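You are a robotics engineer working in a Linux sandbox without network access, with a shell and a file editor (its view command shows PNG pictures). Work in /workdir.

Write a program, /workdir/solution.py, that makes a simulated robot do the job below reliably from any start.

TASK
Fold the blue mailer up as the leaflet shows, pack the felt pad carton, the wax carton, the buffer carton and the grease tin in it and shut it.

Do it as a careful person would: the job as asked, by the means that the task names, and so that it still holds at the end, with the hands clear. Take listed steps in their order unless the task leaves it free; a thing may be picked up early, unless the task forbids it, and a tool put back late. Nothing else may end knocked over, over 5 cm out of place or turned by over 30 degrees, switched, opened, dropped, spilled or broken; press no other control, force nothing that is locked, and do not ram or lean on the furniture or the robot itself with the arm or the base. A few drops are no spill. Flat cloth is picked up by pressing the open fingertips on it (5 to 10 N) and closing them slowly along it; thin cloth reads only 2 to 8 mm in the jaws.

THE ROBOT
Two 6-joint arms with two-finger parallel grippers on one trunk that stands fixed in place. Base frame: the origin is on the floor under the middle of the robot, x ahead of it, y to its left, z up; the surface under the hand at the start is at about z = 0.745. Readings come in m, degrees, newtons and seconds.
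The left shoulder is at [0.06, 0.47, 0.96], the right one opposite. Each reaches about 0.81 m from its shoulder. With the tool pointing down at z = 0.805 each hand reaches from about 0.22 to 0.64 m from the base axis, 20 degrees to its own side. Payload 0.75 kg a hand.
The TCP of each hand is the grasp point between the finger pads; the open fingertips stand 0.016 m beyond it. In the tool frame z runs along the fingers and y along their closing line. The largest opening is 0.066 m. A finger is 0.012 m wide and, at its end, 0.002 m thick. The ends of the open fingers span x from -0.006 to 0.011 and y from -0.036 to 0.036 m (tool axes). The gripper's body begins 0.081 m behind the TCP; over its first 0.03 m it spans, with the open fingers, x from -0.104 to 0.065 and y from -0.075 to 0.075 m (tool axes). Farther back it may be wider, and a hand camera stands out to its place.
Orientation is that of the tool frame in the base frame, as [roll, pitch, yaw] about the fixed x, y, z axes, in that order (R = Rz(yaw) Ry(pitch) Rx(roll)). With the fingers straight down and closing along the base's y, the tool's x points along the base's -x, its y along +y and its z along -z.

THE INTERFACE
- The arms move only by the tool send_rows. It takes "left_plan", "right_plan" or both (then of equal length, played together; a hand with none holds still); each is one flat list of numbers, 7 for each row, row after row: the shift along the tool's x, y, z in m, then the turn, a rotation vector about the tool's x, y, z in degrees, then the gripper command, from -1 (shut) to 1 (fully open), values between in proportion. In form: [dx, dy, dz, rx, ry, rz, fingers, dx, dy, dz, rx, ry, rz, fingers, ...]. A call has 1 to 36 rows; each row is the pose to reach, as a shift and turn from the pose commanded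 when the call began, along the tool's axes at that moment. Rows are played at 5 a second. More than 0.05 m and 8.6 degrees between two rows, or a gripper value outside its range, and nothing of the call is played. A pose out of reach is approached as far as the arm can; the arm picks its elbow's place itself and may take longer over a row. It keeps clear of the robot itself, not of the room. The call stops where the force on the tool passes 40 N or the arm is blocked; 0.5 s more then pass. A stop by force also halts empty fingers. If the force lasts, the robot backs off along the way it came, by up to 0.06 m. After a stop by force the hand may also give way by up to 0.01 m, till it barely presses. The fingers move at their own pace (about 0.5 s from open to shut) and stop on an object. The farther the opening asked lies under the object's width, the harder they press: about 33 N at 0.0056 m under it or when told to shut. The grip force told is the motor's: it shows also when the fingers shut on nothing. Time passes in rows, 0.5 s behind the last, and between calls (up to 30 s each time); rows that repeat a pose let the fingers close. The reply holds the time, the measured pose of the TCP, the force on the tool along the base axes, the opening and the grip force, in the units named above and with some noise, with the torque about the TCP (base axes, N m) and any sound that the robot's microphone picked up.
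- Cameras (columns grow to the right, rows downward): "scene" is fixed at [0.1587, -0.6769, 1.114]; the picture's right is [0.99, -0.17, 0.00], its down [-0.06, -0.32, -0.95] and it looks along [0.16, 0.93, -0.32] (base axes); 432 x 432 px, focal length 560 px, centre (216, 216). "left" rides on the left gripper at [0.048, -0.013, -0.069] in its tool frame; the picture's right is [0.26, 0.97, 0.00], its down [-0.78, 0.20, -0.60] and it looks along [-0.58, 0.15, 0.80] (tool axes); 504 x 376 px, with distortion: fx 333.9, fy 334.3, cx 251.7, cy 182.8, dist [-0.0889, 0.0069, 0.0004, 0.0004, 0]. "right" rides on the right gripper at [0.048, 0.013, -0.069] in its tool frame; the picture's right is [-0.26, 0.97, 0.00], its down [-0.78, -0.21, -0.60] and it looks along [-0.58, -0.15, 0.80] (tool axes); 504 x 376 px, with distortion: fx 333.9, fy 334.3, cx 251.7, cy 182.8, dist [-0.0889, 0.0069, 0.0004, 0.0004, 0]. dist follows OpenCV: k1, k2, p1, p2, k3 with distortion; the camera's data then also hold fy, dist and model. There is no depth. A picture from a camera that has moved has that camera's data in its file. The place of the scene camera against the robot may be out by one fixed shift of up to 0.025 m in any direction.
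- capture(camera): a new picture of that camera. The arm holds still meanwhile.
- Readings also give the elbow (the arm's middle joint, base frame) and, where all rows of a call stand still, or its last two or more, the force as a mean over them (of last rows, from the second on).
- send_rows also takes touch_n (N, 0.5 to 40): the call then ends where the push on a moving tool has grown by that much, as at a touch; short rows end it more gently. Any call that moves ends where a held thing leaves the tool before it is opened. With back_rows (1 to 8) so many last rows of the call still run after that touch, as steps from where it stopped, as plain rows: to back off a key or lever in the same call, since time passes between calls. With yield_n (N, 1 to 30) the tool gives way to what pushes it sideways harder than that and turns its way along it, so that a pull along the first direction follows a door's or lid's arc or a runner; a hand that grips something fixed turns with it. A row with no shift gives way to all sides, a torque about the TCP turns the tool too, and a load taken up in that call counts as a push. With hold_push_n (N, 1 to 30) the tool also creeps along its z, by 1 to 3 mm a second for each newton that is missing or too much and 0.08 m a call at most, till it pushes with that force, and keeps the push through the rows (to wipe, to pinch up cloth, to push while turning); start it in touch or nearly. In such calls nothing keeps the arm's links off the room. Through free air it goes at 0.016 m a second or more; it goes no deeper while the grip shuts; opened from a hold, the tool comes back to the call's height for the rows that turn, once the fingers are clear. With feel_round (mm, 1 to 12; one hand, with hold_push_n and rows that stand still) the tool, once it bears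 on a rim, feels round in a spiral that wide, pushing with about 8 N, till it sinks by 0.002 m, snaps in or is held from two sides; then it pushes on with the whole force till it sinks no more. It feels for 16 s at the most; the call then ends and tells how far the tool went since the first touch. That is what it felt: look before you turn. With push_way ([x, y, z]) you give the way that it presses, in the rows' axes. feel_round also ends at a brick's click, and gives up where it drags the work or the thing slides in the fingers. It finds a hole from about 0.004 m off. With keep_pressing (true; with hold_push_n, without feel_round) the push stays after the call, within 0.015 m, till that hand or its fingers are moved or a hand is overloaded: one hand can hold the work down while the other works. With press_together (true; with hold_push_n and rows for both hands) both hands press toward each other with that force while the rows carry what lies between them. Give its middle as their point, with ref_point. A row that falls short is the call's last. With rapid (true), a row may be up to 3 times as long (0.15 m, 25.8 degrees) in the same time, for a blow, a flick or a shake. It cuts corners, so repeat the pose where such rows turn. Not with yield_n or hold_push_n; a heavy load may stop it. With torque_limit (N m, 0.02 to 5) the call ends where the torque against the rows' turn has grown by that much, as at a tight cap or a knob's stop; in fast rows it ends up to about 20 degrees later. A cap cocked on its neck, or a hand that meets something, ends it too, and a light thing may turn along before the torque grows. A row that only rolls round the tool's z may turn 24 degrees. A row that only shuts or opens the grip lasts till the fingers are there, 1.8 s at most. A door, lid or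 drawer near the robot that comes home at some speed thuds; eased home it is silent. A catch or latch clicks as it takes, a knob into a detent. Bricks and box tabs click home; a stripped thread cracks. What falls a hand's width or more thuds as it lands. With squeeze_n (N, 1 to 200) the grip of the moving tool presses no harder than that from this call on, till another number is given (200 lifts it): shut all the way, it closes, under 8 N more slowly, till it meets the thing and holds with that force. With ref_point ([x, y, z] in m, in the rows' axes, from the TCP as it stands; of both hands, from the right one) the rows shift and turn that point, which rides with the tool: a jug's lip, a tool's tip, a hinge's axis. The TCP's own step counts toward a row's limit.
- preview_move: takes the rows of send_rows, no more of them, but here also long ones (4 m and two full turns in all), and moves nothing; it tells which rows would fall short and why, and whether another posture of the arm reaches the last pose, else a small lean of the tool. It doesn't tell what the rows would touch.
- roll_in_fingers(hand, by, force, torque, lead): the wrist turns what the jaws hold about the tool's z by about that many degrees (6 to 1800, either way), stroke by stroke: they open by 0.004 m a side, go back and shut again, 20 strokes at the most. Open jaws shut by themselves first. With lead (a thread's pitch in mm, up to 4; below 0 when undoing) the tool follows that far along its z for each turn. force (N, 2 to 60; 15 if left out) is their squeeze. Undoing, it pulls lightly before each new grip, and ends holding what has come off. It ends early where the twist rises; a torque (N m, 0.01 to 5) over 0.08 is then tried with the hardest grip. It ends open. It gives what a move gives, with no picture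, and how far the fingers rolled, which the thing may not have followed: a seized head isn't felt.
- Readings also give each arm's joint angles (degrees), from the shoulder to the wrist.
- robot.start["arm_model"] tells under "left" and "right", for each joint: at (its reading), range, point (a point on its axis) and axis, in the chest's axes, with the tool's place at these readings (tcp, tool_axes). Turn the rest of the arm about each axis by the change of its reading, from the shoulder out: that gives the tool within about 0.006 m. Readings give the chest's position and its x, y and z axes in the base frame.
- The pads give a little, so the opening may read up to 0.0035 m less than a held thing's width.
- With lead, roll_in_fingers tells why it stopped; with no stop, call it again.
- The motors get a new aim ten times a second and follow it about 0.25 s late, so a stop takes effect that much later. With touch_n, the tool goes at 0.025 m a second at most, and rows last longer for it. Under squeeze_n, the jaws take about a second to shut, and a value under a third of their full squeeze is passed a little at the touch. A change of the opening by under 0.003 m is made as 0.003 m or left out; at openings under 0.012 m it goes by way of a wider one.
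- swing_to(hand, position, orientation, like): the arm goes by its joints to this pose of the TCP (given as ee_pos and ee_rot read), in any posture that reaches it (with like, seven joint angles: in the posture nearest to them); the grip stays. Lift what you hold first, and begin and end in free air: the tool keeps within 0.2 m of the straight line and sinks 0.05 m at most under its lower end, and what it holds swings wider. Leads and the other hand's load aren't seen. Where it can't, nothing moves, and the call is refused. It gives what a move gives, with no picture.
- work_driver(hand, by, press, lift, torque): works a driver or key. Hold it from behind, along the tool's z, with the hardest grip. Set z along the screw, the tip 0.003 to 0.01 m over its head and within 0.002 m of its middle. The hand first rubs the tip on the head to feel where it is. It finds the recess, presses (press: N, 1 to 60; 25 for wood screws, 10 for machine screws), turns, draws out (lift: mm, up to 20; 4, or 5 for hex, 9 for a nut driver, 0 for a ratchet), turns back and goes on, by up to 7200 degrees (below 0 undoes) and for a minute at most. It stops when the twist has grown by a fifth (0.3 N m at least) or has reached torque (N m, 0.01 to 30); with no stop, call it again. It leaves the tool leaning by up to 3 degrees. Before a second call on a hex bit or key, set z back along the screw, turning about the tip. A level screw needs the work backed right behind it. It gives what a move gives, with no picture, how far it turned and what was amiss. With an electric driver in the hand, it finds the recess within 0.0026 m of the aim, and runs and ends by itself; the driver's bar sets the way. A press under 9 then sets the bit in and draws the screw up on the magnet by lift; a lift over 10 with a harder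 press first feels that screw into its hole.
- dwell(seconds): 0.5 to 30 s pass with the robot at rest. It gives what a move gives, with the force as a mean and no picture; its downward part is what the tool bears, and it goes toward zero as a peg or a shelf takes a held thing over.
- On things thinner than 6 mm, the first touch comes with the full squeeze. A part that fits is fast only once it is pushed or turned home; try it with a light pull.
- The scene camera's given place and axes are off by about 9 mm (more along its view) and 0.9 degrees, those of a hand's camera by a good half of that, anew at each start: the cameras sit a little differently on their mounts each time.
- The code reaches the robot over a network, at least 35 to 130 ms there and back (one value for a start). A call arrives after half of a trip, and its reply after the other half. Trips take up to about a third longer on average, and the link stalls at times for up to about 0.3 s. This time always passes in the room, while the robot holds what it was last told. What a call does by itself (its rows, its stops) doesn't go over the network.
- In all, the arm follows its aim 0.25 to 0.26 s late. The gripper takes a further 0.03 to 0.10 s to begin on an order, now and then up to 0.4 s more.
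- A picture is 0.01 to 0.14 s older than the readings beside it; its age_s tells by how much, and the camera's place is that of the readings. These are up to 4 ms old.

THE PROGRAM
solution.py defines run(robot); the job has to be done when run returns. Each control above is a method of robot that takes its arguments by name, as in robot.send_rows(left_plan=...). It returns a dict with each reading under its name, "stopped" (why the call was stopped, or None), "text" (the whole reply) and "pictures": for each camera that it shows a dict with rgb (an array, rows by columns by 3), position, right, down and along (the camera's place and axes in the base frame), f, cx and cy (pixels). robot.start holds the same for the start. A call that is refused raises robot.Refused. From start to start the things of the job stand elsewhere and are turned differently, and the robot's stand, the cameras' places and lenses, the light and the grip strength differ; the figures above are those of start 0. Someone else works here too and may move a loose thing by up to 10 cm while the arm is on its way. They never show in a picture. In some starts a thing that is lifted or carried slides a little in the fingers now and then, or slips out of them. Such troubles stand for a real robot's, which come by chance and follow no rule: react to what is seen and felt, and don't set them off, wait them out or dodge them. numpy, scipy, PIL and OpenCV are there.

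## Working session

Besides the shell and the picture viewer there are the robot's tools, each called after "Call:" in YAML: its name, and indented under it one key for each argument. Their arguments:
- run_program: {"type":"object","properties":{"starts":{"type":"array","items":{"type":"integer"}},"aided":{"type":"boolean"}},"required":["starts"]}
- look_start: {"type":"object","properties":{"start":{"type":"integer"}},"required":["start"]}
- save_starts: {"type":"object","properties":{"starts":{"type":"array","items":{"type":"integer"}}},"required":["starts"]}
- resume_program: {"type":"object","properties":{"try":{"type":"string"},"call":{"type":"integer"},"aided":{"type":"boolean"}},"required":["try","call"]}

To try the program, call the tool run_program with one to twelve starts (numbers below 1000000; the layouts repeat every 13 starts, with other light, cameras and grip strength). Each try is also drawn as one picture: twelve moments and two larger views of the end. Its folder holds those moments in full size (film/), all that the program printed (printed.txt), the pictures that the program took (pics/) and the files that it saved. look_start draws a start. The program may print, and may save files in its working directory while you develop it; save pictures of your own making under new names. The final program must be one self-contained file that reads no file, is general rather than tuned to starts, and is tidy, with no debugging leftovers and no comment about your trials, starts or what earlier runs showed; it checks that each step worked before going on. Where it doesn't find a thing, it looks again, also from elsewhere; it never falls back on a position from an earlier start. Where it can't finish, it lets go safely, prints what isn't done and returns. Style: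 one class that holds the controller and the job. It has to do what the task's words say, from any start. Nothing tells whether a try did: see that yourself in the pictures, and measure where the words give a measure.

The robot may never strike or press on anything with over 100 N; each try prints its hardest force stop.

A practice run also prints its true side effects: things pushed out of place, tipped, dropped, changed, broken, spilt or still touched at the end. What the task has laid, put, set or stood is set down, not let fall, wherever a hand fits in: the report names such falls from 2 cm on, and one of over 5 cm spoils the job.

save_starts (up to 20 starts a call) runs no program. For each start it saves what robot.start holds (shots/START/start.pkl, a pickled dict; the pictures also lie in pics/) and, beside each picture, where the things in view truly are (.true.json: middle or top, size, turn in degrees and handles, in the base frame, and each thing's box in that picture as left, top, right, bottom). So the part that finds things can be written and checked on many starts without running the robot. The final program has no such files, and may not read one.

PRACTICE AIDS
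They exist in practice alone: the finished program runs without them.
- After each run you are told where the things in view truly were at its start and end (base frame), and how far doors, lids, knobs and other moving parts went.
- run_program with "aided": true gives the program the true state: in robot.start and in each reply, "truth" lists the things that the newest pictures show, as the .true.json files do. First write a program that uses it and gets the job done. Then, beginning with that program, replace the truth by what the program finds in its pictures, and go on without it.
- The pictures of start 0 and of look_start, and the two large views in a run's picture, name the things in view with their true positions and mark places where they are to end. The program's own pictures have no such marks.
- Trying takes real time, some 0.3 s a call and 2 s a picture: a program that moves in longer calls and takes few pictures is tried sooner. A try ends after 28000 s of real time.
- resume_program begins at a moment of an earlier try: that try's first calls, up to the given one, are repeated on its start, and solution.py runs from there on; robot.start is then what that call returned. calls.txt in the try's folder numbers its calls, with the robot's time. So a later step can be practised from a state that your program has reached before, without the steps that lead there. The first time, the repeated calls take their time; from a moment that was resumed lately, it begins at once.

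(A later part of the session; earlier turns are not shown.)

```bash
cd /workdir; cat s/60_steps.py
```

```text
    # ---- the job ----

    def let_go(self, back=60):
        """Takes the holding hand off the mailer."""
        hand, pinned = self.holder, self.hold and self.hold[0] == self.pin_base
        self.holder = self.hold = None
        if hand:
            if not pinned:
                self.nudge(hand, force=(0, 0, 0), rest=0)
                self.grip(hand, max(self.opening[hand], 36))
            self.release(hand, back, 10)

    def back_off(self):
        """Opens both hands and draws them back as far as they can be, the holding one last."""
        hands = sorted(HANDS, key=lambda hand: hand == self.holder)
        self.holder = self.hold = self.carried = None
        for hand in hands:
            try:
                self.anchor(hand)
                if self.fingertip(hand)[2] < 260:
                    self.grip(hand, min(self.last[f"{hand}_width"] * 1000 + 14, OPEN))
                    self.release(hand, 70, 20)
                else:
                    self.nudge(hand, (0, 50 * SIDE[hand], 0))
                self.anchor(hand)
            except (RuntimeError, self.robot.Refused) as trouble:
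                print(f"the {hand} hand could not draw back: {trouble}")

    def secure(self, *hold):
        """Holds the mailer in a certain way, given as a method, a hand and what else that takes."""
        if hold != self.hold:
            if self.hold:
                self.let_go()
                self.survey()
            hold[0](*hold[1:])
            self.holder, self.hold = hold[1], hold
            self.survey()

    def is_at(self, goal, within=(15, 18, 6)):
        return (np.abs(self.place - goal) < within).all()

    def make_way(self, hand, goal):
        """Draws the other hand back if a hand is to move the mailer toward it."""
        nearer = SIDE[hand] * (self.place[1] - goal[1])
        if nearer > 30:
            self.park(self.other(hand), min(360 + nearer, 500))

    def bring(self, hand, goal, hold=None):
        """Has a hand clamp the front wall, or take another hold, and keep the mailer so at a place."""
        self.secure(hold or self.clamp, hand)
        if not self.is_at(goal, (12, 12, 5)):
            self.make_way(hand, goal)
            self.drag(hand, goal)
            self.survey()

    def seek_blank(self):
        """Finds the flat blank in the scene picture and the left hand's, looking round for it if need be."""
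        for spot in (None, (380, 220), (380, 380), (400, 60)):
            if spot:
                self.look_from("left", self.lookouts("left", spot, (380, 430)))
            if self.find_blank([self.sample_mailer(self.view(camera), True) for camera in ("left", "scene")]):
                return
        raise RuntimeError("the blank is not found")

    def take_bearings(self, count):
        """Calibrates with so many pictures a hand, and anew from the old values where these do not agree."""
        for _ in range(3):
            known = copy.deepcopy((self.offset, self.stand, self.mount))
            if self.calibrate(count):
                return
            self.offset, self.stand, self.mount = known
            self.seek_blank()
        raise RuntimeError("the cameras do not agree on the blank")

    def shift_board(self, goal, names):
        """Drags the board, with these goods on it, toward a place."""
        spots = [(u, v, 0) for u in range(-60, 61, 6) for v in (-20, 0, 20)]
        for _ in range(5):
            place = self.things["board"]
            if np.linalg.norm(goal - place[:2]) < 18:
                return
            self.things["board"] = self.slide("right", place, goal, spots, BOARD[2], 20, ["board"])
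            self.survey_goods(names)

    def arrange_board(self, names):
        """Drags the board to the right, out of the mailer's way, and so near that these goods on it are in reach."""
        board = self.things["board"]
        edge = self.box_corners(board, *BOARD)[:, 1].max()
        aside = max(min(edge + 105, board[1] - self.table_end - 80), 0)
        x, y = (np.array([self.things[name][:2] for name in names]) - [0, aside] - SHOULDER["right"][:2]).T
        self.shift_board(board[:2] - [max((x - np.sqrt(REACH ** 2 - y ** 2)).max(), 0), aside], names)

    def shift_blank(self, goal):
        """Drags and turns the blank, while its front wall lies flat, till it is near to a place."""
        for _ in range(7):
            if self.is_at(goal):
                return
            self.let_go()
            turn = np.clip(goal[2] - self.place[2], -25, 25) * (not self.is_at(goal, (999, 999, 6)))
            spot = goal[:2] - self.turned_place(turn)[:2] + self.place[:2]
            if np.linalg.norm(spot - self.place[:2]) > (35 if turn else 0):
                self.park("right", 500)
                spots = [(u, 0, toward) for u in (-15, 15) for toward in (0, 45, 90, 135)]
                self.place = self.slide("left", self.place, spot, spots, CARD, 16)
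            else:
                self.turn_blank(turn)
            self.survey()

    def look_round(self):
        """Gets to know the table: the blank, the leaflet that leans behind it, and the board with the goods."""
        self.seek_blank()
        if not self.bearings:
            self.take_bearings(4)
        back = self.to_base(self.panel_points["flap"])[:, 0].max() + 25
        self.obstacles["leaflet"] = np.array([(back + 0.4 * z, self.place[1] + aside, TABLE + z)
                                              for aside in range(-260, 261, 20) for z in range(0, 261, 20)])
        self.survey_goods(GOODS)
        self.home = self.things["board"]

    def lay_out(self):
        """Puts the blank where both arms reach it, clear of the board and the leaflet."""
        for _ in range(2):
            self.arrange_board(list(GOODS))
        self.survey()
        y = max(self.box_corners(self.things["board"], *BOARD)[:, 1].max() + 260, 160)
        spots = {"back": np.array([np.clip(self.bearings[0][0][0] + 15, 315, 340), y, 5]), "front": np.array([420, y, -18])}
        self.shift_blank(spots["back"])
        self.take_bearings(7)
        self.spots = spots

    def raise_wall(self, end):
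        """Does the next thing toward standing a wall up: prising its ear off the table, or swinging it by that ear."""
        wall = f"{end} wall"
        if not self.is_at(self.spots[end], (22, 25, 8)):
            self.shift_blank(self.spots[end])
        self.secure(self.pin_base, "right", wall)
        if self.angles[wall] + self.angles[f"left {end} ear"] < 9 and self.angles[wall] < 20:
            self.pry_ear("left", end, 6)
        else:
            self.fold_wall("left", end)

    def tuck_ear(self, side, end):
        self.bring(self.other(side), (410, 170, 0))
        self.right_back_wall(side)
        self.fold_ear(side, side, end)

    def right_back_wall(self, hand, least=70):
        """Pushes the back wall upright by a wing, if it leans."""
        if self.angles["back wall"] < least:
            self.push_panel(hand, "back wall", (190, SIDE[hand] * 130), self.angles["back wall"] - 10, 94,
                            self.leaning(-90 * SIDE[hand], 90, (10, 61)), 1, f"{hand} wing")
            self.survey("back wall")

    def raise_side(self, side):
        """Bends a side up. Once the other side holds the walls upright, ears that stick out would be in its way."""
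        self.bring(self.other(side), (410, 185, 10) if side == "right" else (425, 65, 27))
        if self.is_locked(self.other(side)):
            for end in ("back", "front"):
                self.fold_ear(side, side, end)
        self.lift_side(side)

    def curl_side(self, side):
        self.bring(self.other(side), (370, 80, 15) if side == "right" else (425, 65, 27))
        self.crease_side(side)

    def turn_side_in(self, side, spot):
        """Rolls a side down into a pinch. For the first side, the back and front walls are held upright in turn."""
        holder, wall = self.other(side), f"{side} outer wall"
        first = not self.is_locked(holder)
        if self.angles[wall] < 37:
            self.push_panel(side, wall, (0, SIDE[side] * 158), self.angles[wall] - 14, 92,
                            self.leaning(-90 * SIDE[side], 50, (30, 51)), 4)
            self.angles[wall] = 45
            self.survey(*self.chain(side, 0))
        if first:
            self.bring(holder, spot, self.clamp_ear)
        self.roll_side(side)
        self.angles.update(self.chain(side, 90, 60, 118))
        if first:
            self.let_go(50)
            self.holder = side
            self.survey()
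            self.clamp(holder, 8)
            self.holder, self.hold = holder, (self.clamp, holder)

    def lock_side(self, side):
        """Works a side home till it clicks. One that was left standing short of that is pressed, or else gripped anew."""
        holder, spot = self.other(side), (380, 125, 28) if side == "right" else (425, 65, 27)
        self.bring(holder, spot)
        standing = self.angles[f"{side} outer wall"] > 80
        if standing and not self.clicked:
            self.angles.update(self.chain(side, 90, 75, 105))
            self.press_side(side)
        if not self.clicked:
            if standing:
                self.clamp_side(side, 4, -10, 20)
            else:
                self.turn_side_in(side, spot)
            self.nudge(holder, force=(0, 0, -8))
            self.click_side(side)
            self.nudge(side, force=(0, 0, 0), rest=0)
            self.grip(side, 30)
            self.release(side, 70, 10)
            self.nudge(holder, force=(0, 0, -16))
        if self.clicked:
            locked = {**self.chain(side, 89.5, 81, 99), f"{side} front ear": 89.5, f"{side} back ear": 89.5}
            self.angles.update({**locked, "back wall": 88, "front wall": 88})
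            self.locked.update(locked)
            self.clicked = False
        else:
            self.angles.update(self.chain(side, 45, 60, 55))

    def is_locked(self, side):
        return f"{side} inner wall" in self.locked

    def is_packed(self, name):
        u, v, _ = self.to_mailer(self.box_corners(self.things[name], *GOODS[name][:2], 0)).T
        return np.abs(u - 3).max() < 62 and np.abs(v).max() < 88

    def look_inside(self, names):
        """Looks into the mailer for these goods; returns those that are not seen there."""
        names = set(names)
        for toward in (0, 90, -90):
            view = self.look_from("right", self.lookouts("right", self.place[:2], (250, 290), self.place[2] + toward, 45, (0, 15)))
            for name in sorted(names):
                place = self.find_goods(view, name, CARD)
                if place is not None and self.footing(place) == CARD:
                    self.mark(name, place, *GOODS[name][:2], CARD + GOODS_HEIGHT)
                    names.remove(name)
            if not names:
                break
        return names

    def pack(self, name):
        if not self.is_at(PACKING_PLACE):
            self.bring(self.holder or "left", PACKING_PLACE)
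        if self.holder:
            self.let_go()
            self.survey()
        self.survey_goods([name] if self.footing(self.things[name]) != CARD else [])
        place = self.things[name]
        if self.footing(place) == BOARD[2] and np.linalg.norm(place[:2] - SHOULDER["right"][:2]) > REACH + 25:
            self.arrange_board([name])
        self.attempt(f"{name} carried", self.carry, name)
        self.survey_goods(self.look_inside([name]))

    def crease_lid(self, hand, fold):
        if not self.is_at(SHUTTING_PLACE):
            self.bring("left", SHUTTING_PLACE)
        self.secure(self.clamp_side, self.other(hand))
        fold(hand)

    def shut(self):
        """Swings the lid down with its flap tucked in, or presses it home where it only stands ajar."""
        if self.angles["lid"] < 68:
            self.secure(self.press_ridge, "left")
            self.shut_lid("right")
            self.release("right")
            self.let_go()
        else:
            self.push_panel("left" if self.place[1] > 120 else "right", "lid", (228, 0), self.angles["lid"] - 8, 91,
                            self.leaning(0, 180, (0, 31)), 18)
        self.angles.update(lid=90, flap=90)

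    def tidy_up(self):
        """Slides the shut mailer out of the way, and the board back to where it stood."""
        self.survey()
        self.survey_goods([])
        if np.linalg.norm(self.home[:2] - self.things["board"][:2]) > 18:
            goal = np.array([self.place[0], self.box_corners(self.home, *BOARD)[:, 1].max() + 160])
            if goal[1] > self.place[1] + 20:
                self.place = self.slide("left", self.place, goal, [(0, 0, 90), (0, 0, 0)], 68, 12, ["lid"])
                self.survey()
                if goal[1] > self.place[1] + 35:
                    return
            self.shift_board(self.home[:2], [])

    def steps(self):
        """The job in its order: what is to be so, how to tell, how to work toward it, and what hinges that turns."""
        def past(name, angle):
            return lambda: self.angles[name] > angle

        yield "blank and goods found", lambda: self.home is not None, self.look_round, None, 3
        yield "blank laid out", lambda: self.spots is not None, self.lay_out, None, 3
        for end in ("back", "front"):
            yield (f"{end} wall up", past(f"{end} wall", 68), lambda: self.raise_wall(end), [f"{end} wall", f"right {end} ear", f"left {end} ear"], 8)
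        for side in HANDS:
            for end in ("front", "back"):
                yield (f"{side} {end} ear in", past(f"{side} {end} ear", 68), lambda: self.tuck_ear(side, end),
                       [f"{end} wall", f"{side} {end} ear"], 3)
        for side in HANDS[::-1]:
            hinges = ["back wall", *self.chain(side, 0)]
            yield f"{side} side raised", past(f"{side} outer wall", 20), lambda: self.raise_side(side), hinges, 3
            yield f"{side} side creased", past(f"{side} wall top", 40), lambda: self.curl_side(side), hinges, 3
            yield f"{side} side locked", lambda: self.is_locked(side), lambda: self.lock_side(side), hinges, 5
        for name in GOODS:
            yield f"{name} packed", lambda: self.is_packed(name), lambda: self.pack(name), [], 6
        yield "flap folded", past("flap", 62), lambda: self.crease_lid("right", self.fold_flap), ["lid", "flap"], 3
        for hand in HANDS[::-1]:
            yield f"{hand} wing folded", past(f"{hand} wing", 80), lambda: self.crease_lid(hand, self.fold_wing), ["lid", f"{hand} wing"], 3
        yield "lid shut", past("lid", 86), self.shut, ["lid"], 3
        yield ("board back in its place", lambda: np.linalg.norm(self.home[:2] - self.things["board"][:2]) < 25,
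               self.tidy_up, ["lid"], 5)
        yield "lid still shut", past("lid", 86), self.shut, ["lid"], 3

    def attempt(self, what, work, *arguments):
        """Tells whether a piece of work went through; if not, says why and draws the hands back."""
        try:
            work(*arguments)
        except (RuntimeError, self.robot.Refused) as trouble:
            print(f"{what}: {trouble}")
            self.note_trouble()
            self.back_off()
            return False
        return True

    def see_to(self, what, done, work, hinges, tries):
        """Works at a step and looks at the outcome, till it is done or the tries are used up."""
        for _ in range(tries):
            if done():
                return
            self.attempt(what, work)
            if hinges is not None and not any(self.attempt(what, self.survey, *hinges) for _ in range(3)):
                raise RuntimeError("the outcome cannot be seen")
        if not done():
            raise RuntimeError(f"no success in {tries} tries")

    def run(self):
        """Does the job; where it cannot, it lets go and says what is left undone."""
        steps = self.steps()
        for step in steps:
            try:
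                self.see_to(*step)
            except (RuntimeError, self.robot.Refused) as trouble:
                self.back_off()
                print(f"Not done ({trouble}): {', '.join([step[0], *(rest[0] for rest in steps)])}.")
                return
        print("The mailer is folded, packed and shut.")
```

```bash
cd /workdir; cat s/50_job.py
```

```text
    # ---- holding and folding ----

    def approach(self, hand, target):
        """Takes a hand to where it begins to work on the mailer, and makes sure that this has not been moved."""
        self.travel(hand, target)
        if self.holder:
            return
        place, angles = self.place, self.angles
        self.observe([self.sample_mailer(self.view(camera)) for camera in ("scene", self.other(hand))])
        moved = np.abs(self.place - place) > [8, 8, 4]
        if moved.any():
            raise RuntimeError("the mailer has been moved")
        self.place, self.angles = place, angles

    def pinch(self, hand, least, most, squeeze=200):
        """Shuts the fingers on something of such a thickness."""
        self.grip(hand, 0, 3 if squeeze > 30 else 6, squeeze)
        self.show(hand, 'pinch')
        if not least <= self.last[f"{hand}_width"] * 1000 <= most:
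            raise RuntimeError(f"the {hand} hand did not get hold")

    def pin_base(self, hand, wall):
        """Presses the base on the table near its middle, clear of a wall that is to come up."""
        spots = [(u, SIDE[hand] * v, CARD) for u in (-12, 0, 12) for v in (-20, 5, 30, 55)]
        turns = self.leaning(-65 * SIDE[hand], 35, (25, 61))
        points, turns = np.repeat(spots, len(turns), 0), np.tile(turns, (len(spots), 1, 1))
        stages = [self.stage(points + [0, 0, up], turns, push=DOWN, back=back) for up, back in ((30, 50), (8, 0))]
        stages += [self.stage(points, turns, push=DOWN, force=21 * DOWN, angles={wall: angle}) for angle in (65, 100)]
        stages[-1]["cost"] += (((points - [0, -20 * SIDE[hand], CARD]) / [8, 20, 1]) ** 2).sum(1)
        way = self.choose(hand, stages, rigid=True)
        self.approach(hand, way[0])
        self.follow(hand, way[1:2], pace=20)
        self.follow(hand, way[2:3], pace=5, rest=2)
        self.show(hand, 'pinned')

    def clamp(self, hand, press=16):
        """Grips the front wall from above and presses it down, which holds the mailer and keeps that wall upright."""
        turns = self.forking(0, [0], range(-60, 61, 10))
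        turns = turns[SIDE[hand] * turns[:, 1, 2] < -0.3]
        points = np.repeat([[-63, SIDE[hand] * v, 48] for v in (25, 40, 55)], len(turns), 0)
        turns = np.tile(turns, (3, 1, 1))
        stages = [self.stage(points - [out, 0, 0], turns, opening, back=back, touch=["front wall"])
                  for out, opening, back in ((6, OPEN, 60), (6, OPEN, 0), (0, 36, 0))]
        across = SIDE[hand] * (points[:, 1, None] + turns[:, 1] @ (self.hand_points[0] - [2, 0, 16]).T)
        stages[-1]["cost"] += (np.maximum(15 - across.min(1), 0) / 8) ** 2 + (points[:, 1] / 25) ** 2
        way = self.choose(hand, stages, rigid=True)
        self.approach(hand, way[0])
        self.follow(hand, way[1:])
        self.pinch(hand, 0.5, 5)
        self.nudge(hand, force=(0, 0, -press), rest=2)
        self.angles["front wall"] = 90

    def drag(self, hand, place):
        """Slides the mailer, which the hand holds, to another place."""
        position, axes = self.pose_of(hand, self.joints[hand])
        point, press, targets = self.to_mailer(position), self.force[hand], []
        for share in np.linspace(0, 1, 6)[1:]:
            between = self.place + share * (np.array(place) - self.place)
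            targets.append((self.to_base(point, between), self.about(2, between[2] - self.place[2]) @ axes,
                            self.opening[hand], np.zeros(3)))
        self.nudge(hand, force=(0, 0, 0), rest=0)
        self.follow(hand, targets, pace=15, rest=2)
        self.place = np.array(place, float)
        self.nudge(hand, force=press, rest=2)

    def release(self, hand, back=60, up=40):
        """Lifts a hand off and draws it back along its fingers, as far as the arm can."""
        position, axes = self.pose_of(hand, self.joints[hand])
        for share in (1, 0.7, 0.4, 0.1):
            ends = (position + [0, 0, 8], position + [0, 0, up] - share * back * axes[:, 2])
            rows = self.rows_along(hand, [(end, axes, self.opening[hand], np.zeros(3)) for end in ends], 25)
            if rows:
                self.play(hand, rows, 0)
                return

    def slide(self, hand, place, goal, spots, height, press, touch=()):
        """Presses both open fingertips on a flat thing, at one of the spots, and drags it from its place to a goal (x, y).

        The fingertips creep on it, so they move briskly, and a little farther than the thing is to go.
        Going away from the shoulder they dig in, so they press more lightly, as does a hand that was stopped before.
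        Returns where to look for the thing.
        """
        outward, heading = (step / np.linalg.norm(step) for step in (place[:2] - SHOULDER[hand][:2], goal - place[:2]))
        press *= self.firmness[hand] * (1 - 0.3 * max(outward @ heading, 0))
        pairs = [((u, v, height), turn) for u, v, toward in spots for turn in self.forking(toward, [0], range(-40, 41, 10))]
        points, turns = (np.array(part) for part in zip(*pairs))
        shift = np.r_[goal - place[:2], 0] @ self.about(2, place[2])
        pull = DOWN + 0.4 * shift / np.linalg.norm(shift)
        stops = ((0, 45, 0), (0, 8, 0), (0, 0, DOWN), (0.1, 0, pull), (1.1, 0, pull), (1.1, 0, pull), (1.1, 4, 0), (1.1, 45, 0))
        way = self.choose(hand, [self.stage(points + share * shift + [0, 0, up], turns, 58, 0, DOWN, np.full(3, press) * push,
                                            None if share else touch, place=place) for share, up, push in stops], rigid=True)
        self.travel(hand, way[0])
        self.settle(hand)
        self.follow(hand, way[1:2], pace=20)
        self.follow(hand, way[2:3], pace=5)
        self.show(hand, 'landed %d' % height)
        if self.fingertip(hand)[2] > height + 10:
            print("sliding: something lies under the fingers")
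            self.follow(hand, way[1::-1], pace=20, rest=0)
            return place
        if self.attempt("sliding", lambda: self.follow(hand, way[3:], pace=36, rest=0)):
            return np.r_[goal, place[2]]
        self.firmness[hand] *= 0.8
        return place

    def turned_place(self, by):
        """Where the blank comes to lie when it is turned by so many degrees."""
        pivot = np.array([40, -80 * np.sign(by), 0])
        return np.r_[self.to_base(pivot - self.about(2, by) @ pivot)[:2], self.place[2] + by]

    def turn_blank(self, by):
        """Turns the blank by drawing a fingertip along the table, toward the robot, against the edge of a side."""
        hand, start = "left" if by > 0 else "right", np.array([72, 212 * np.sign(by), 0])
        stops = [(self.place, up, push) for up, push in ((40, 0), (6, 0), (-2, 1.5))]
        stops += [(self.turned_place(angle), 0, 0.5) for angle in np.linspace(0, by + 2.5 * np.sign(by), 4)[1:]]
        way = self.choose(hand, [self.stage(start + [0, 0, up], self.leaning(0, 90, (10, 41)), push=DOWN, facing=0, force=push * DOWN,
                                            place=place) for place, up, push in stops + [(stops[-1][0], 40, 0)]], rigid=True)
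        floor = self.touch_table(hand, way, DOWN)
        self.show(hand, 'floor %.1f' % floor)
        self.follow(hand, [(position + [0, 0, np.clip(floor, 0, 3)], *rest) for position, *rest in way[3:]], pace=10, rest=0)
        self.place = self.turned_place(by)

    def touch_table(self, hand, way, finger):
        """Comes down onto the table along a way, and tells by how much the fingertip stays above where it should."""
        self.travel(hand, way[0])
        self.follow(hand, way[1:2])
        self.settle(hand)
        self.follow(hand, way[2:3], pace=4, rest=2)
        axes = way[2][1]
        return self.fingertip(hand, np.sign(axes[:, 1] @ self.about(2, self.place[2]) @ finger))[2]

    def pry_ear(self, hand, end, push):
        """Presses a fingertip against the edge of a flat ear and lifts it by friction, so that a finger fits under."""
        sign, u = SIDE[hand], 90 if end == "back" else -90
        outward, turns = np.array([0, sign, 0.0]), self.forking(-90 * sign, [7], range(-20, 21, 10))

        def stages(floor):
            stops = [(162.5, 40, 0, 0), (162.5, 6, 0, 0), (162.5, -2, 0, -2), (157, floor, push, -1)]
            stops += [(100 + 57 * np.cos(angle), floor + 57 * np.sin(angle), push, 2) for angle in np.radians(range(7, 36, 7))]
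            return [self.stage(np.array([u, sign * v, z]), turns, OPEN, outward, force=[0, 0, up] - inward * outward)
                    for v, z, inward, up in stops + [(168, 42, 0, 0), (168, 70, 0, 0)]]

        floor = self.touch_table(hand, self.choose(hand, stages(0), rigid=True), outward)
        way = self.choose(hand, stages(floor), onward=True, rigid=True)
        self.follow(hand, way[3:4], pace=3, rest=2)
        self.show(hand, 'floor %.1f' % floor)
        self.follow(hand, way[4:-2], rest=0)
        self.show(hand, 'pried')
        self.follow(hand, way[-2:], rest=0)

    def astride(self, name, slants):
        """The tool turns, on the flat blank, that have a panel between the fingers and point at its hinge aslant."""
        fingers = self.about(2, np.array(slants)) @ -np.array([*PANELS[name][2], 0])
        return np.array([np.c_[np.cross([0, 0, up], along), [0, 0, up], along] for along in fingers for up in (1, -1)])

    def fold_wall(self, hand, end, far=156):
        """Pinches a raised ear at its root, and swings the wall by it far past square, so that it stays upright."""
        sign, ahead = SIDE[hand], 1 if end == "back" else -1
        wall, ear, start = f"{end} wall", f"{hand} {end} ear", self.angles[f"{end} wall"]
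        slants = -sign * ahead * np.array([10, 20, 30, 40])

        def held(angle, opening=0, back=0, force=(0, 0, 0)):
            angles = {wall: angle, ear: np.interp(angle, [0, 70, 110, 156], [51, 12, -4, -36])}
            turn, shift = self.fold({**self.angles, **angles})[ear]
            return self.stage(turn @ [ahead * 111, sign * 105, CARD / 2] + shift, turn @ self.astride(ear, slants), opening,
                              back=back, force=force, angles=angles, touch=[wall, ear, "lid", f"{hand} wing"])

        stages = []
        for v, up, share in ((185, 40, 0), (170, 4, 0), (145, 4, 0), (118, 6, 1)):
            point, push = self.underside(wall, ahead * 102, sign * v, {})
            turn = self.fold({**self.angles, ear: np.interp(start, [0, 70], [40, 12])})[ear][0]
            stages.append(self.stage(point + push * (up - min(0.7 * start, 25)), turn @ self.astride(ear, share * slants),
                                     OPEN, -push, touch=[wall, ear] if stages else ()))
        stages.append(held(start, 14))
        for angle in (*np.linspace(start, 100, 7)[1:], *np.linspace(100, far, 5)[1:]):
            push = self.underside(wall, 0, 0, {wall: angle})[1]
            stages.append(held(angle, force=push * min(1 + angle / 30, 4) + DOWN * np.interp(angle, [60, 100, 156], [0, 8, 11])))
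        stages += [held(angle, force=5 * DOWN) for angle in (130, 110, 88)] + [held(88, 36, back) for back in (0, 45, 90)]
        way = self.choose(hand, stages, rigid=True)
        self.travel(hand, way[0])
        self.follow(hand, way[1:2])
        self.settle(hand)
        self.follow(hand, way[2:5], pace=10, rest=2)
        self.pinch(hand, 0.5, 9)
        self.follow(hand, way[5:11], rest=0)
        self.show(hand, 'at 100')
        self.angles[wall] = 100
        self.let_go()
        self.park(self.other(hand), 400)
        self.follow(hand, way[11:15], rest=2)
        self.show(hand, 'at end')
        self.follow(hand, way[15:18], rest=0)
        self.grip(hand, 36)
        self.follow(hand, way[18:], pace=20, rest=0)
        self.angles.update({wall: 80, ear: 0})

    def fold_ear(self, hand, side, end):
        """Sweeps an ear in, far past square, so that it stays near square when it springs back."""
        name, sign = f"{side} {end} ear", SIDE[side]
        spot = (93.5 if end == "back" else -93.5, sign * 143)
        start = self.angles[name]
        turns = self.leaning(-90 * sign, 100, (15, 61))
        point, push = self.underside(name, *spot, {name: min(start, 0) - 25})
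        stages = [self.stage(point, turns, push=push, back=back, facing=-0.3) for back in (45, 0)]
        for angle in np.linspace(start, 155, 11):
            point, push = self.underside(name, *spot, {name: angle})
            stages.append(self.stage(point, turns, push=push, force=push * max(angle, 0) / 50, touch=[name],
                                     angles={name: angle}, facing=np.interp(angle, [0, 120], [0, 0.35])))
        way = self.choose(hand, stages)
        self.travel(hand, way[0])
        self.follow(hand, way[1:])
        self.follow(hand, [(*stop[:3], np.zeros(3)) for stop in way[::-1]], pace=20, rest=0)
        self.angles[name] = 80

    def push_panel(self, hand, name, spot, start, end, turns, force=0.0, at=None):
        """Pushes a panel with the shut fingers from one angle to another, and comes back the same way."""
        stages = []
        for angle in np.linspace(start, end, int(abs(end - start) / 15) + 2):
            point, push = self.underside(at or name, *spot, {name: angle})
            if not stages:
                stages.append(self.stage(point, turns, push=push, back=40, facing=0))
            stages.append(self.stage(point, turns, push=push, force=push * force * (angle - start) / (end - start),
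                                     touch=[at or name], angles={name: max(angle, self.angles[name])}, facing=0.1))
        way = self.choose(hand, stages)
        self.travel(hand, way[0])
        self.follow(hand, way[1:])
        self.follow(hand, [(*stop[:3], np.zeros(3)) for stop in way[::-1]], pace=20, rest=0)

    def chain(self, side, outer, top=0, inner=0):
        return {f"{side} outer wall": outer, f"{side} wall top": top, f"{side} inner wall": inner}

    def lift_side(self, side):
        """The holding hand raises the mailer to let a finger under one side, which is then bent up as a whole."""
        hand, sign, name = side, SIDE[side], f"{side} inner wall"
        inward, turns = np.array([0, -sign, 0.0]), self.forking(-90 * sign, [30, 37], range(-30, 31, 10))
        stages = [self.stage([-30, sign * v, 14], turns, OPEN, -inward) for v in (262, 226)]
        for lift, reach in ((12, 224), (22, 222), (34, 220), (46, 218), (58, 216), (70, 215), (82, 215)):
            angles = self.chain(side, lift)
            point, push = self.underside(name, -30, sign * reach, angles)
            stages.append(self.stage(point - push * max(48 - lift, 0) / 4, turns, OPEN, -inward, None, 2 * push,
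                                     list(angles), angles))
        way = self.choose(hand, stages)
        self.travel(hand, way[0])
        holder = self.other(hand)
        far = 105 if self.angles[f"{holder} outer wall"] > 80 else 238
        by = sign * np.degrees(34 / (far + 238))
        self.nudge(holder, force=(0, 0, 0), rest=0)
< truncated lines 248-264 >
...le(flat, (3, 1, 1))
        touch = [*self.chain(side, 0), f"{side} front ear", f"{side} back ear"]

        def held(outer, top, opening=0, back=0, force=0):
            angles = self.chain(side, outer, top)
            turn, shift = self.fold({**self.angles, **angles})[name]
            return self.stage(spots @ turn.T + shift, turn @ flat, opening, back=back, angles=angles,
                              force=-force * self.underside(f"{side} outer wall", 0, 0, angles)[1], touch=touch)

        stages, start = [], self.angles[f"{side} outer wall"]
        steep = self.fold({**self.angles, **self.chain(side, 72)})[name][0] @ flat
        for outer, reach, opening in ((start - 5, 258, OPEN), (start - 2, 226, OPEN), (55, 222, OPEN), (68, 212, 36)):
            point, push = self.underside(f"{side} inner wall", 0, sign * reach, self.chain(side, outer))
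            stages.append(self.stage(point, steep, opening, -push, touch=touch, angles=self.chain(side, max(outer, start))))
        stages.append(held(72, 0, 16))
        stages += [held(72 - 69 * share, far * share, force=4 + 3 * share) for share in np.linspace(0, 1, 7)[1:]]
        stages += [held(40, 75), held(72, 40), held(45, 55), held(45, 55, 44), held(45, 55, 44, 100)]
        way = self.choose(hand, stages, rigid=True)
        self.travel(hand, way[0])
        self.follow(hand, way[1:5])
        self.settle(hand)
        self.pinch(hand, 0.5, 6)
        self.follow(hand, way[5:11], pace=6, rest=2)
        self.show(hand, 'stamped')
        self.follow(hand, way[11:14], rest=0)
        self.grip(hand, 44)
        self.follow(hand, way[15:], pace=20, rest=0)
        self.angles.update(self.chain(side, 42, 58))

    def roll_side(self, side):
        """One finger stands the outer wall up and then the other rolls the inner wall down; both end pinching them.

        An inner wall that came down before the outer one is upright would drag the ears inward and jam on them.
        """
        hand, sign = side, SIDE[side]
        inward, toward, sways = np.array([0, -sign, 0.0]), -90 * sign, range(-30, 31, 10)
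        touch = [*self.chain(side, 0), f"{side} front ear", f"{side} back ear"]
        stages = []
        for v, height, tilt, opening, outer, top, inner, push in (
                (210, 36, 55, 66, 42, 58, 0, 0), (180, 30, 55, 66, 47, 58, 0, 0), (160, 34, 55, 66, 57, 62, 0, 1),
                (140, 38, 55, 66, 68, 62, 0, 2), (120, 40, 55, 66, 79, 60, 0, 3), (105.5, 41, 54, 66, 90, 56, 0, 4),
                (105.5, 34, 45, 66, 90, 70, 0, 4), (105.5, 28, 37, 64, 90, 88, 5, 4), (105.5, 23, 28, 58, 90, 88, 20, 3),
                (105.5, 21, 19, 50, 90, 88, 35, 2), (105.5, 21, 10, 40, 90, 88, 47, 1), (105.5, 21, 2, 32, 90, 88, 57, 0),
                (105.5, 21, -4, 26, 90, 88, 64, 0)):
            stages.append(self.stage(np.array([-12, sign * v, height]), self.forking(toward, [tilt], sways), opening, -inward,
                                     None, push * inward - [0, 0, 3 * (inner > 0)], touch if stages else (),
                                     self.chain(side, outer, top, inner)))
        way = self.choose(hand, stages)
        self.travel(hand, way[0])
        self.follow(hand, way[1:3], pace=8)
        self.show(hand, 'past wing')
        self.nudge(self.other(hand), force=(0, 0, -15))
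        self.follow(hand, way[3:6], pace=8, rest=3)
        self.show(hand, 'stood')
        self.follow(hand, way[6:], pace=6)
        self.show(hand, 'rolled')
        self.pinch(hand, 7, 32)

    def click_side(self, side):
        """Works the pinched inner wall down till its tabs click: the hand rolls out gripping lightly, and in gripping hard."""
        sign = SIDE[side]
        self.play(side, [(self.read_joints(side), 0, 4 * DOWN)], 4)
        self.rock(side, -6 * sign, 4)
        for back, squeeze in [(4, 22)] + [(14, 200)] * 5:
            self.grip(side, 0, 4, 5)
            self.rock(side, -back * sign, 2)
            self.grip(side, 0, 4, squeeze)
            for by, press in ((6, 6), (4, 8), (4, 8)):
                self.rock(side, by * sign, press)
                self.show(side, 'sq%d rock%d' % (squeeze, by))
                if self.clicked:
                    self.rock(side, 3 * sign, 9)
                    return

    def press_side(self, side):
        """Presses on the top of a side that stands with its tabs only part way in, at one spot after another, till they click."""
        turns = self.forking(0, range(0, 31, 10), (-10, 0, 10))
        for u in (0, 25, -25):
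            stops = ((30, 0), (8, 0), (0, 14), (0, 24), (8, 0), (30, 0))
            way = self.choose(side, [self.stage(np.array([u, SIDE[side] * 98.5, 68.5 + up]), turns, push=DOWN, force=press * DOWN,
                                                touch=self.chain(side, 0)) for up, press in stops], rigid=True)
            self.travel(side, way[0])
            self.follow(side, way[1:2])
            self.settle(side)
            for stop in way[2:4]:
                self.follow(side, [stop], pace=4, rest=2)
                self.show(side, 'pressed')
            self.follow(side, way[4:], rest=0)
            if self.clicked:
                return

    def rock(self, hand, by, press, pivot=None):
        """Rolls the hand about the mailer's u axis, round a pivot or round its own fingertips."""
        position, axes = self.pose_of(hand, self.joints[hand])
        heading = self.about(2, self.place[2])
        turn = heading @ self.about(0, by) @ heading.T
        pivot = position + axes @ [2, 0, 16] if pivot is None else self.to_base(pivot)
        self.follow(hand, [(pivot + turn @ (position - pivot), turn @ axes, 0, np.array([0, 0, -press]))], rest=2)

    def clamp_ear(self, hand):
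        """Holds the mailer by a back ear, with the back wall just short of upright so that a side can pass its wing."""
        name, sign, start = f"{hand} back ear", SIDE[hand], self.angles["back wall"]
        flat, stages = self.astride(name, -sign * np.arange(30, 141, 10)), []
        self.angles[name] -= 3
        for wall, opening, back, press in ((start, 44, 50, 0), (start, 44, 0, 0), ((start + 85) / 2, 0, 0, 4), (85, 0, 0, 7)):
            turn, shift = self.fold({**self.angles, "back wall": wall})[name]
            stages.append(self.stage(turn @ [104, sign * 138, CARD / 2] + shift, turn @ flat, opening, back=back,
                                     force=press * DOWN, touch=[name, f"{hand} front ear"], angles={"back wall": wall}))
        way = self.choose(hand, stages, rigid=True)
        self.approach(hand, way[0])
        self.follow(hand, way[1:2])
        self.show(hand, 'astride')
        self.pinch(hand, 0.5, 8)
        self.follow(hand, way[2:], pace=4, rest=2)
        self.show(hand, 'upright')
        self.angles["back wall"] = 85

    def beside(self, hand, twists=(0,)):
        """The tool turns that come at the standing lid from a hand's own side, closing across it."""
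        return self.forking(0, [0], [-SIDE[hand] * sway for sway in range(50, 91, 10)], twists)

    def clamp_side(self, hand, press=16, u=-22, height=46):
        """Grips a side that stands and presses it down, clear of where the flap and the wings are to come."""
        turns = self.forking(-90 * SIDE[hand], [0], range(-50, 51, 10))
        turns = turns[turns[:, 0, 2] > 0.3]
        way = self.choose(hand, [self.stage(np.array([u, SIDE[hand] * 100.4, height]), turns, 40, back=back,
                                            touch=self.chain(hand, 0), angles={"flap": 70}) for back in (106 - height, 0)])
        self.approach(hand, way[0])
        self.follow(hand, way[1:])
        self.pinch(hand, 5, 14)
        self.nudge(hand, force=(0, 0, -press), rest=2)

    def bend(self, hand, name, spot, slants, end, lean=0, force=0):
        """Creases a panel of the lid: it lies between the fingers, whose tips pinch its hinge, and turns with them."""
        flat, start, lid, stages = self.astride(name, slants), self.angles[name], self.angles["lid"], []
        for share, opening, back in ((0, OPEN, 85), (0, OPEN, 0), *((share, 0, 0) for share in np.linspace(0, 1, 7)),
                                     (1, 24, 0), (0.8, 40, 40), (0.7, 40, 85)):
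            angles = {name: start + share * (end - start), "lid": lid + share * (lean - lid)}
            turn, shift = self.fold({**self.angles, **angles})[name]
            stages.append(self.stage(turn @ [*spot, CARD / 2] + shift, turn @ flat, opening, back=back, angles=angles,
                                     force=(force * (share > 0) * (opening == 0), 0, 0), touch=[name, "lid"]))
        way = self.choose(hand, stages, rigid=True)
        self.travel(hand, way[0])
        self.follow(hand, way[1:2])
        self.grip(hand, 0, 3)
        self.follow(hand, way[3:9])
        self.grip(hand, 24)
        self.follow(hand, way[10:], pace=20)
        self.angles[name] = 0.55 * end

    def flatten(self, hand, name, spot, turns, force, far, gap):
        """One finger sweeps a panel of the lid round while the other goes behind the lid; then both pinch it to a gap."""
        front = np.array([-1.0, 0, 0])
        point, push = self.underside(name, *spot, {name: 10})
        stages = [self.stage(point, turns, 10, front, back=back) for back in (50, 0)]
        sweep = ((40, 30, 0), (60, 52, 0.5), (80, 64, 1), (100, 64, 1), (118, 52, 1), (135, 38, 0.5), (150, 29, 0), (162, 20, 0))
        for angle, opening, share in (stop for stop in sweep if stop[0] <= far):
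            point, push = self.underside(name, *spot, {name: angle})
            stages.append(self.stage(point, turns, opening, front, None, push * force * share, [name, "lid"], {name: angle}))
        way = self.choose(hand, stages)
        self.travel(hand, way[0])
        self.follow(hand, way[1:])
        self.grip(hand, gap, 3)
        self.show(hand, 'flat')
        self.follow(hand, [(*stop[:3], np.zeros(3)) for stop in way[:2:-1]], pace=20, rest=0)
        self.release(hand, 60, 10)
        self.angles[name] = 0.55 * far

    def fold_flap(self, hand):
        """Creases the flap so that it stays well short of square: its spring is what keeps the lid shut."""
        sign = SIDE[hand]
        self.bend(hand, "flap", (245, sign * 25), [sign * slant for slant in (10, 20, 30, 40, 50)], 90, -5, 3)
        self.flatten(hand, "flap", (287, sign * 15), self.forking(0, [0], [-sign * sway for sway in range(0, 61, 10)]), 6, 138, 27)

    def fold_wing(self, hand):
        """Creases a wing flat, so that it stays square and goes in between the side walls."""
        name, sign = f"{hand} wing", SIDE[hand]
        self.bend(hand, name, (183, sign * 90.5), [-sign * slant for slant in (0, 10, 20, 30)], 70)
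        self.flatten(hand, name, (195, sign * 132), self.beside(hand, (-10, 0, 10)), 4, 172, 0)

    def press_ridge(self, hand, press=16):
        """Holds the mailer by the outer edge of a side wall, which leaves the lid free to shut."""
        turns = self.forking(0, [0], [-SIDE[hand] * sway for sway in (30, 40)])
        point = np.array([0, SIDE[hand] * 104.5, 68.5])
        way = self.choose(hand, [self.stage(point + [0, 0, up], turns, OPEN, back=back, touch=self.chain(hand, 0))
                                 for up, back in ((10, 50), (8, 0), (0, 0))])
        self.approach(hand, way[0])
        self.follow(hand, way[1:2], rest=1)
        self.settle(hand)
        self.follow(hand, [(*way[2][:3], np.array([0, 0, -press]))], pace=5, rest=2)

    def shut_lid(self, hand):
        """The fingers pinch lid and flap toward each other and swing them down; then the lid is pressed home."""
        stages, far, start = [], np.array([1.0, 0, 0]), self.angles["lid"]
        steps = [(start - 8, start - 38, OPEN, 0), (start, start - 38, OPEN, 0), (start, start - 36, 22, 0)]
        steps += [(lid, lid - 34, 22, 1.5) for lid in np.linspace(start, 70, 6)[1:]]
        for lid, tilt, opening, force in steps + [(71, 15, 32, 3), (72, 0, OPEN, 4), (81, 0, OPEN, 6), (90, 0, OPEN, 9)]:
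            point, push = self.underside("lid", 215, SIDE[hand] * 10, {"lid": lid})
            turns = self.forking(0, [tilt], [-SIDE[hand] * sway for sway in range(0, 61, 10)])
            if not stages:
                stages.append(self.stage(point, turns, opening, far, back=60))
            stages.append(self.stage(point, turns, opening, far, None, force * push, ["lid", "flap"],
                                     {"lid": max(lid, start), "flap": 95 if opening > 40 else 110}))
        way = self.choose(hand, stages)
        self.travel(hand, way[0])
        self.follow(hand, way[1:4], pace=8, rest=3)
        self.follow(hand, way[4:], pace=8)
        for press in (14, 20):
            self.nudge(hand, force=(0, 0, -press), rest=2)
            self.show(hand, 'home')

    def carry(self, name):
        """Takes one of the goods by its top, lightly, and sets it down on its spot in the mailer."""
        hand, (length, width, _), place = "right", GOODS[name], self.things[name]
        flips = range(0, 360, 30 if length == width else 180)
        held = self.forking(90, [0], range(-35, 36, 5))
        taken, held = np.vstack([self.about(2, flip) @ held for flip in flips]), np.tile(held, (len(flips), 1, 1))
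        low, slot = self.footing(place) + 8, np.array([*SLOTS[name], CARD + 8])
        stages = [self.stage(np.array([0, 0, z]), taken, opening, back=back, touch=[name], place=place)
                  for z, opening, back in ((low + 20, width + 18, 30), (low, width + 18, 0), (105, width, 0))]
        stages += [self.stage(slot + [short, 0, up], held, width + play, touch=[name]) for short, up, play in (
            (-8, 95, 0), (-8, 25, 0), (-8, 5, 0), (0, 4, 0), (0, 0, 0), (0, 30, 4), (0, 95, 4))]
        way = self.choose(hand, stages, rigid=True, leap=3)
        self.travel(hand, way[0])
        self.settle(hand)
        if not self.is_unmoved(self.view(hand), name):
            raise RuntimeError(f"the {name} has been moved")
        self.follow(hand, way[1:2], rest=2)
        self.pinch(hand, width - 5, width + 3, 7)
        del self.obstacles[name]
        self.carried, shut = name, [(*stop[:2], 0, *stop[3:]) for stop in way]
        try:
            self.follow(hand, shut[2:3], pace=20, rest=0)
            self.approach(hand, shut[3])
            self.set_down(hand, shut[4:8], width)
        except (RuntimeError, self.robot.Refused):
            if self.last[f"{hand}_width"] * 1000 > width - 8:
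                self.release(hand, 0, 40)
                self.travel(hand, shut[2])
                self.set_down(hand, shut[:2], width)
            raise
        self.follow(hand, way[8:], rest=0)

    def set_down(self, hand, way, width):
        """Lowers what a hand carries along a way, and lets go."""
        self.follow(hand, way[:1])
        self.settle(hand)
        self.follow(hand, [*way[1:-1], (*way[-1][:3], DOWN)], pace=6, rest=2)
        self.show(hand, 'down')
        self.carried = None
        self.grip(hand, width + 4)
```

```bash
cd /workdir; sed -n 232,275p s/50_job.py; cat s/00_head.py
```

```text
    def lift_side(self, side):
        """The holding hand raises the mailer to let a finger under one side, which is then bent up as a whole."""
        hand, sign, name = side, SIDE[side], f"{side} inner wall"
        inward, turns = np.array([0, -sign, 0.0]), self.forking(-90 * sign, [30, 37], range(-30, 31, 10))
        stages = [self.stage([-30, sign * v, 14], turns, OPEN, -inward) for v in (262, 226)]
        for lift, reach in ((12, 224), (22, 222), (34, 220), (46, 218), (58, 216), (70, 215), (82, 215)):
            angles = self.chain(side, lift)
            point, push = self.underside(name, -30, sign * reach, angles)
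            stages.append(self.stage(point - push * max(48 - lift, 0) / 4, turns, OPEN, -inward, None, 2 * push,
                                     list(angles), angles))
        way = self.choose(hand, stages)
        self.travel(hand, way[0])
        holder = self.other(hand)
        far = 105 if self.angles[f"{holder} outer wall"] > 80 else 238
        by = sign * np.degrees(34 / (far + 238))
        self.nudge(holder, force=(0, 0, 0), rest=0)
        self.rock(holder, by, 0, (0, -sign * far, 0))
        self.show(holder, 'raised')
        self.follow(hand, way[1:3])
        self.show(hand, 'under')
        self.rock(holder, -by, 0, (0, -sign * far, 0))
        self.nudge(holder, force=(0, 0, -16))
        self.follow(hand, way[3:])
        self.follow(hand, [(*way[-3][:3], np.zeros(3))], pace=20, rest=0)
        self.nudge(hand, -70 * inward, pace=20, rest=0)
        self.angles.update(self.chain(side, 40))

    def crease_side(self, side, far=122):
        """Pinches a side across its wall top, which keeps the inner crease straight, and bends the outer wall down under it."""
        hand, sign, name = side, SIDE[side], f"{side} wall top"
        flat = self.astride(name, sign * np.array([0, 5, 10, 15]))
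        spots = np.repeat([(u, sign * 166.5, CARD / 2) for u in (-10, 0, 10)], len(flat), 0)
        flat = np.tile(flat, (3, 1, 1))
        touch = [*self.chain(side, 0), f"{side} front ear", f"{side} back ear"]

        def held(outer, top, opening=0, back=0, force=0):
            angles = self.chain(side, outer, top)
            turn, shift = self.fold({**self.angles, **angles})[name]
            return self.stage(spots @ turn.T + shift, turn @ flat, opening, back=back, angles=angles,
                              force=-force * self.underside(f"{side} outer wall", 0, 0, angles)[1], touch=touch)

        stages, start = [], self.angles[f"{side} outer wall"]
        steep = self.fold({**self.angles, **self.chain(side, 72)})[name][0] @ flat
        for outer, reach, opening in ((start - 5, 258, OPEN), (start - 2, 226, OPEN), (55, 222, OPEN), (68, 212, 36)):
"""Folds a roll-end mailer, packs four goods in it and shuts it.

Lengths are in mm, angles in degrees, forces in N. The mailer's frame has u toward the lid, v to the left
and z up from the table. A panel's angle is 0 when it lies flat in its parent's plane and 90 when folded.
"""
import copy
import re

import cv2
import numpy as np
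from scipy.sparse.csgraph import dijkstra
from scipy.spatial import cKDTree
from scipy.spatial.distance import cdist
from scipy.spatial.transform import Rotation

HANDS = ("left", "right")
SIDE = {"left": 1, "right": -1}
TABLE = 745.0
CARD = 3.0
OPEN = 66.0
DOWN = np.array([0, 0, -1.0])

# The arms: shoulder places, joint ranges, and how the joints give under weight, friction and load.
SHOULDER = {"left": np.array([60.0, 470, 960]), "right": np.array([60.0, -470, 960])}
SHOULDER_RADIUS = 90
JOINT_RANGE = np.array([[-175, -104, 16, -175, -103, -175], [175, 70, 178, 175, 126, 175]])
STIFFNESS = np.radians([92, 265, 227, 37, 37, 15]) * 1000
FRICTION = np.array([0.22, 0.53, 0.43, 0.2, 0.15, 0.2])
SAG = np.array([0, 0.145, 0.13, 0.75, 0.6, 0]) / 1000
PLATFORM = (178, 846)
REACH = 565

# The left gripper behind its fingers, as boxes in the tool frame: lowest and highest corner. The right is its mirror image.
HAND_BOXES = np.array([[[-33, -75, -111], [33, 75, -81]], [[-112, -22, -140], [-33, 22, -96]],
                       [[30, -28, -105], [65, 6, -64]], [[-35, -35, -235], [35, 35, -111]]], "f")

# The blank. Each panel: parent, a point of its hinge, its direction away from the hinge, its outline.
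EAR = [(63, 100), (124.5, 100), (122.4, 132.2), (108.7, 157.3), (67, 157.3), (63, 155.3)]
PANELS = {
    "base": (None, (0, 0), (0, 0), [(-61.5, -103.4), (61.5, -103.4), (61.5, 103.4), (-61.5, 103.4)]),
    "front wall": ("base", (-61.5, 0), (-1, 0), [(-61.5, 100), (-126.4, 100), (-126.4, -100), (-61.5, -100)]),
    "back wall": ("base", (61.5, 0), (1, 0), [(61.5, -100), (126.3, -100), (126.3, 100), (61.5, 100)]),
    "lid": ("back wall", (126.3, 0), (1, 0), [(126.3, -92), (246.3, -92), (246.3, 92), (126.3, 92)]),
    "flap": ("lid", (246.3, 0), (1, 0), [(246.3, 87), (285.3, 87), (295.2, 83.7), (302.4, 75.4), (304.5, 65),
             (304.5, -65), (302.4, -75.4), (295.2, -83.7), (285.3, -87), (246.3, -87)])}
for side, sign in SIDE.items():
    for name, parent, hinge, outline in (
            ("front ear", "front wall", 100, [(-u, v) for u, v in EAR]),
            ("back ear", "back wall", 100, EAR),
            ("wing", "lid", 92, [(129.2, 92), (239.5, 92), (219.9, 147.7), (180.1, 147.8), (157.6, 133.3),
                                 (142, 119.1), (133.3, 105.7)]),
            ("outer wall", "base", 103.4, [(-63, 103.4), (63, 103.4), (63, 168.3), (-63, 168.3)]),
            ("wall top", f"{side} outer wall", 168.3, [(-59, 168.3), (59, 168.3), (59, 175), (-59, 175)]),
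            ("inner wall", f"{side} wall top", 175, [(-59, 175), (59, 175), (55.9, 238.6), (-55.9, 238.6)])):
        PANELS[f"{side} {name}"] = (parent, (0, sign * hinge), (0, sign), [(u, sign * v) for u, v in outline])

# Two strips that cover the seams of the flat blank, so that it counts as one sheet.
STRIPS = [[(-55, -238), (55, -238), (55, 238), (-55, 238)], [(-116, -86), (285, -86), (285, 86), (-116, 86)]]

# The goods in packing order: length, width, and hue as a direction from the table's colour.
GOODS = {"felt pad carton": (70, 42, 194), "wax carton": (85, 26, 8), "buffer carton": (55, 40, -52),
         "grease tin": (41, 41, -88)}
SLOTS = dict(zip(GOODS, [(4, 42), (4, -1), (25, -43), (-24, -43)]))
GOODS_HEIGHT = 18.0
BOARD = (280, 150, 9.0)
TABLE_TINT = np.array([1.13, 1, 0.76])

PACKING_PLACE = (360, 33, 13)
SHUTTING_PLACE = (410, 70, -20)


class MailerPacker:
```

```bash
cd /workdir; grep -n -i -E "TROUBLE|step|lw=" runs/133_start61/trace.txt | head -5; awk '{print}' runs/133_start61/trace.txt | sed -n '1,3p'; grep -n -E "^ *9[0-9][0-9]\.|^ *10[0-4][0-9]\." runs/133_start61/trace.txt | cut -c1-260 | head -70
```

```text
11:@121.0 trouble l 11,-16,8 e -2,-0,-0 F -1,2,4 w58.1  M277,239,-12
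12:@121.0 trouble r 7,-289,280 e 0,1,-1 F 0,1,4 w66.0 
13:   TROUBLE @121.0 
98:@830.0 astride l 52,110,57 e 0,-1,1 F -2,5,3 w43.9  M378,121,27 lw=1 riw=3 fw=79 rwt=49
125:@990 obs43 0.13 432,61,27 e-0,-3,-0 bw=87 lfe=83(90) lw=1(34) low=34 lwt=1 liw=0?
== -2 blank and goods found @0
@71 cal s3 l4 l3 l3 l1 s3 r4 r2 r3 r3 s3 [-0.1  0.9  0.2  0.2  0.1] [ 0.2 -0.9  0.3  0.1 -0. ]
@87 board [ 365. -100.  168.] end -302 boar[-6. -2.] felt[-3.  2.] wax [-1.  1.] buff[-2.  1.] grea[-3. -0.]
```

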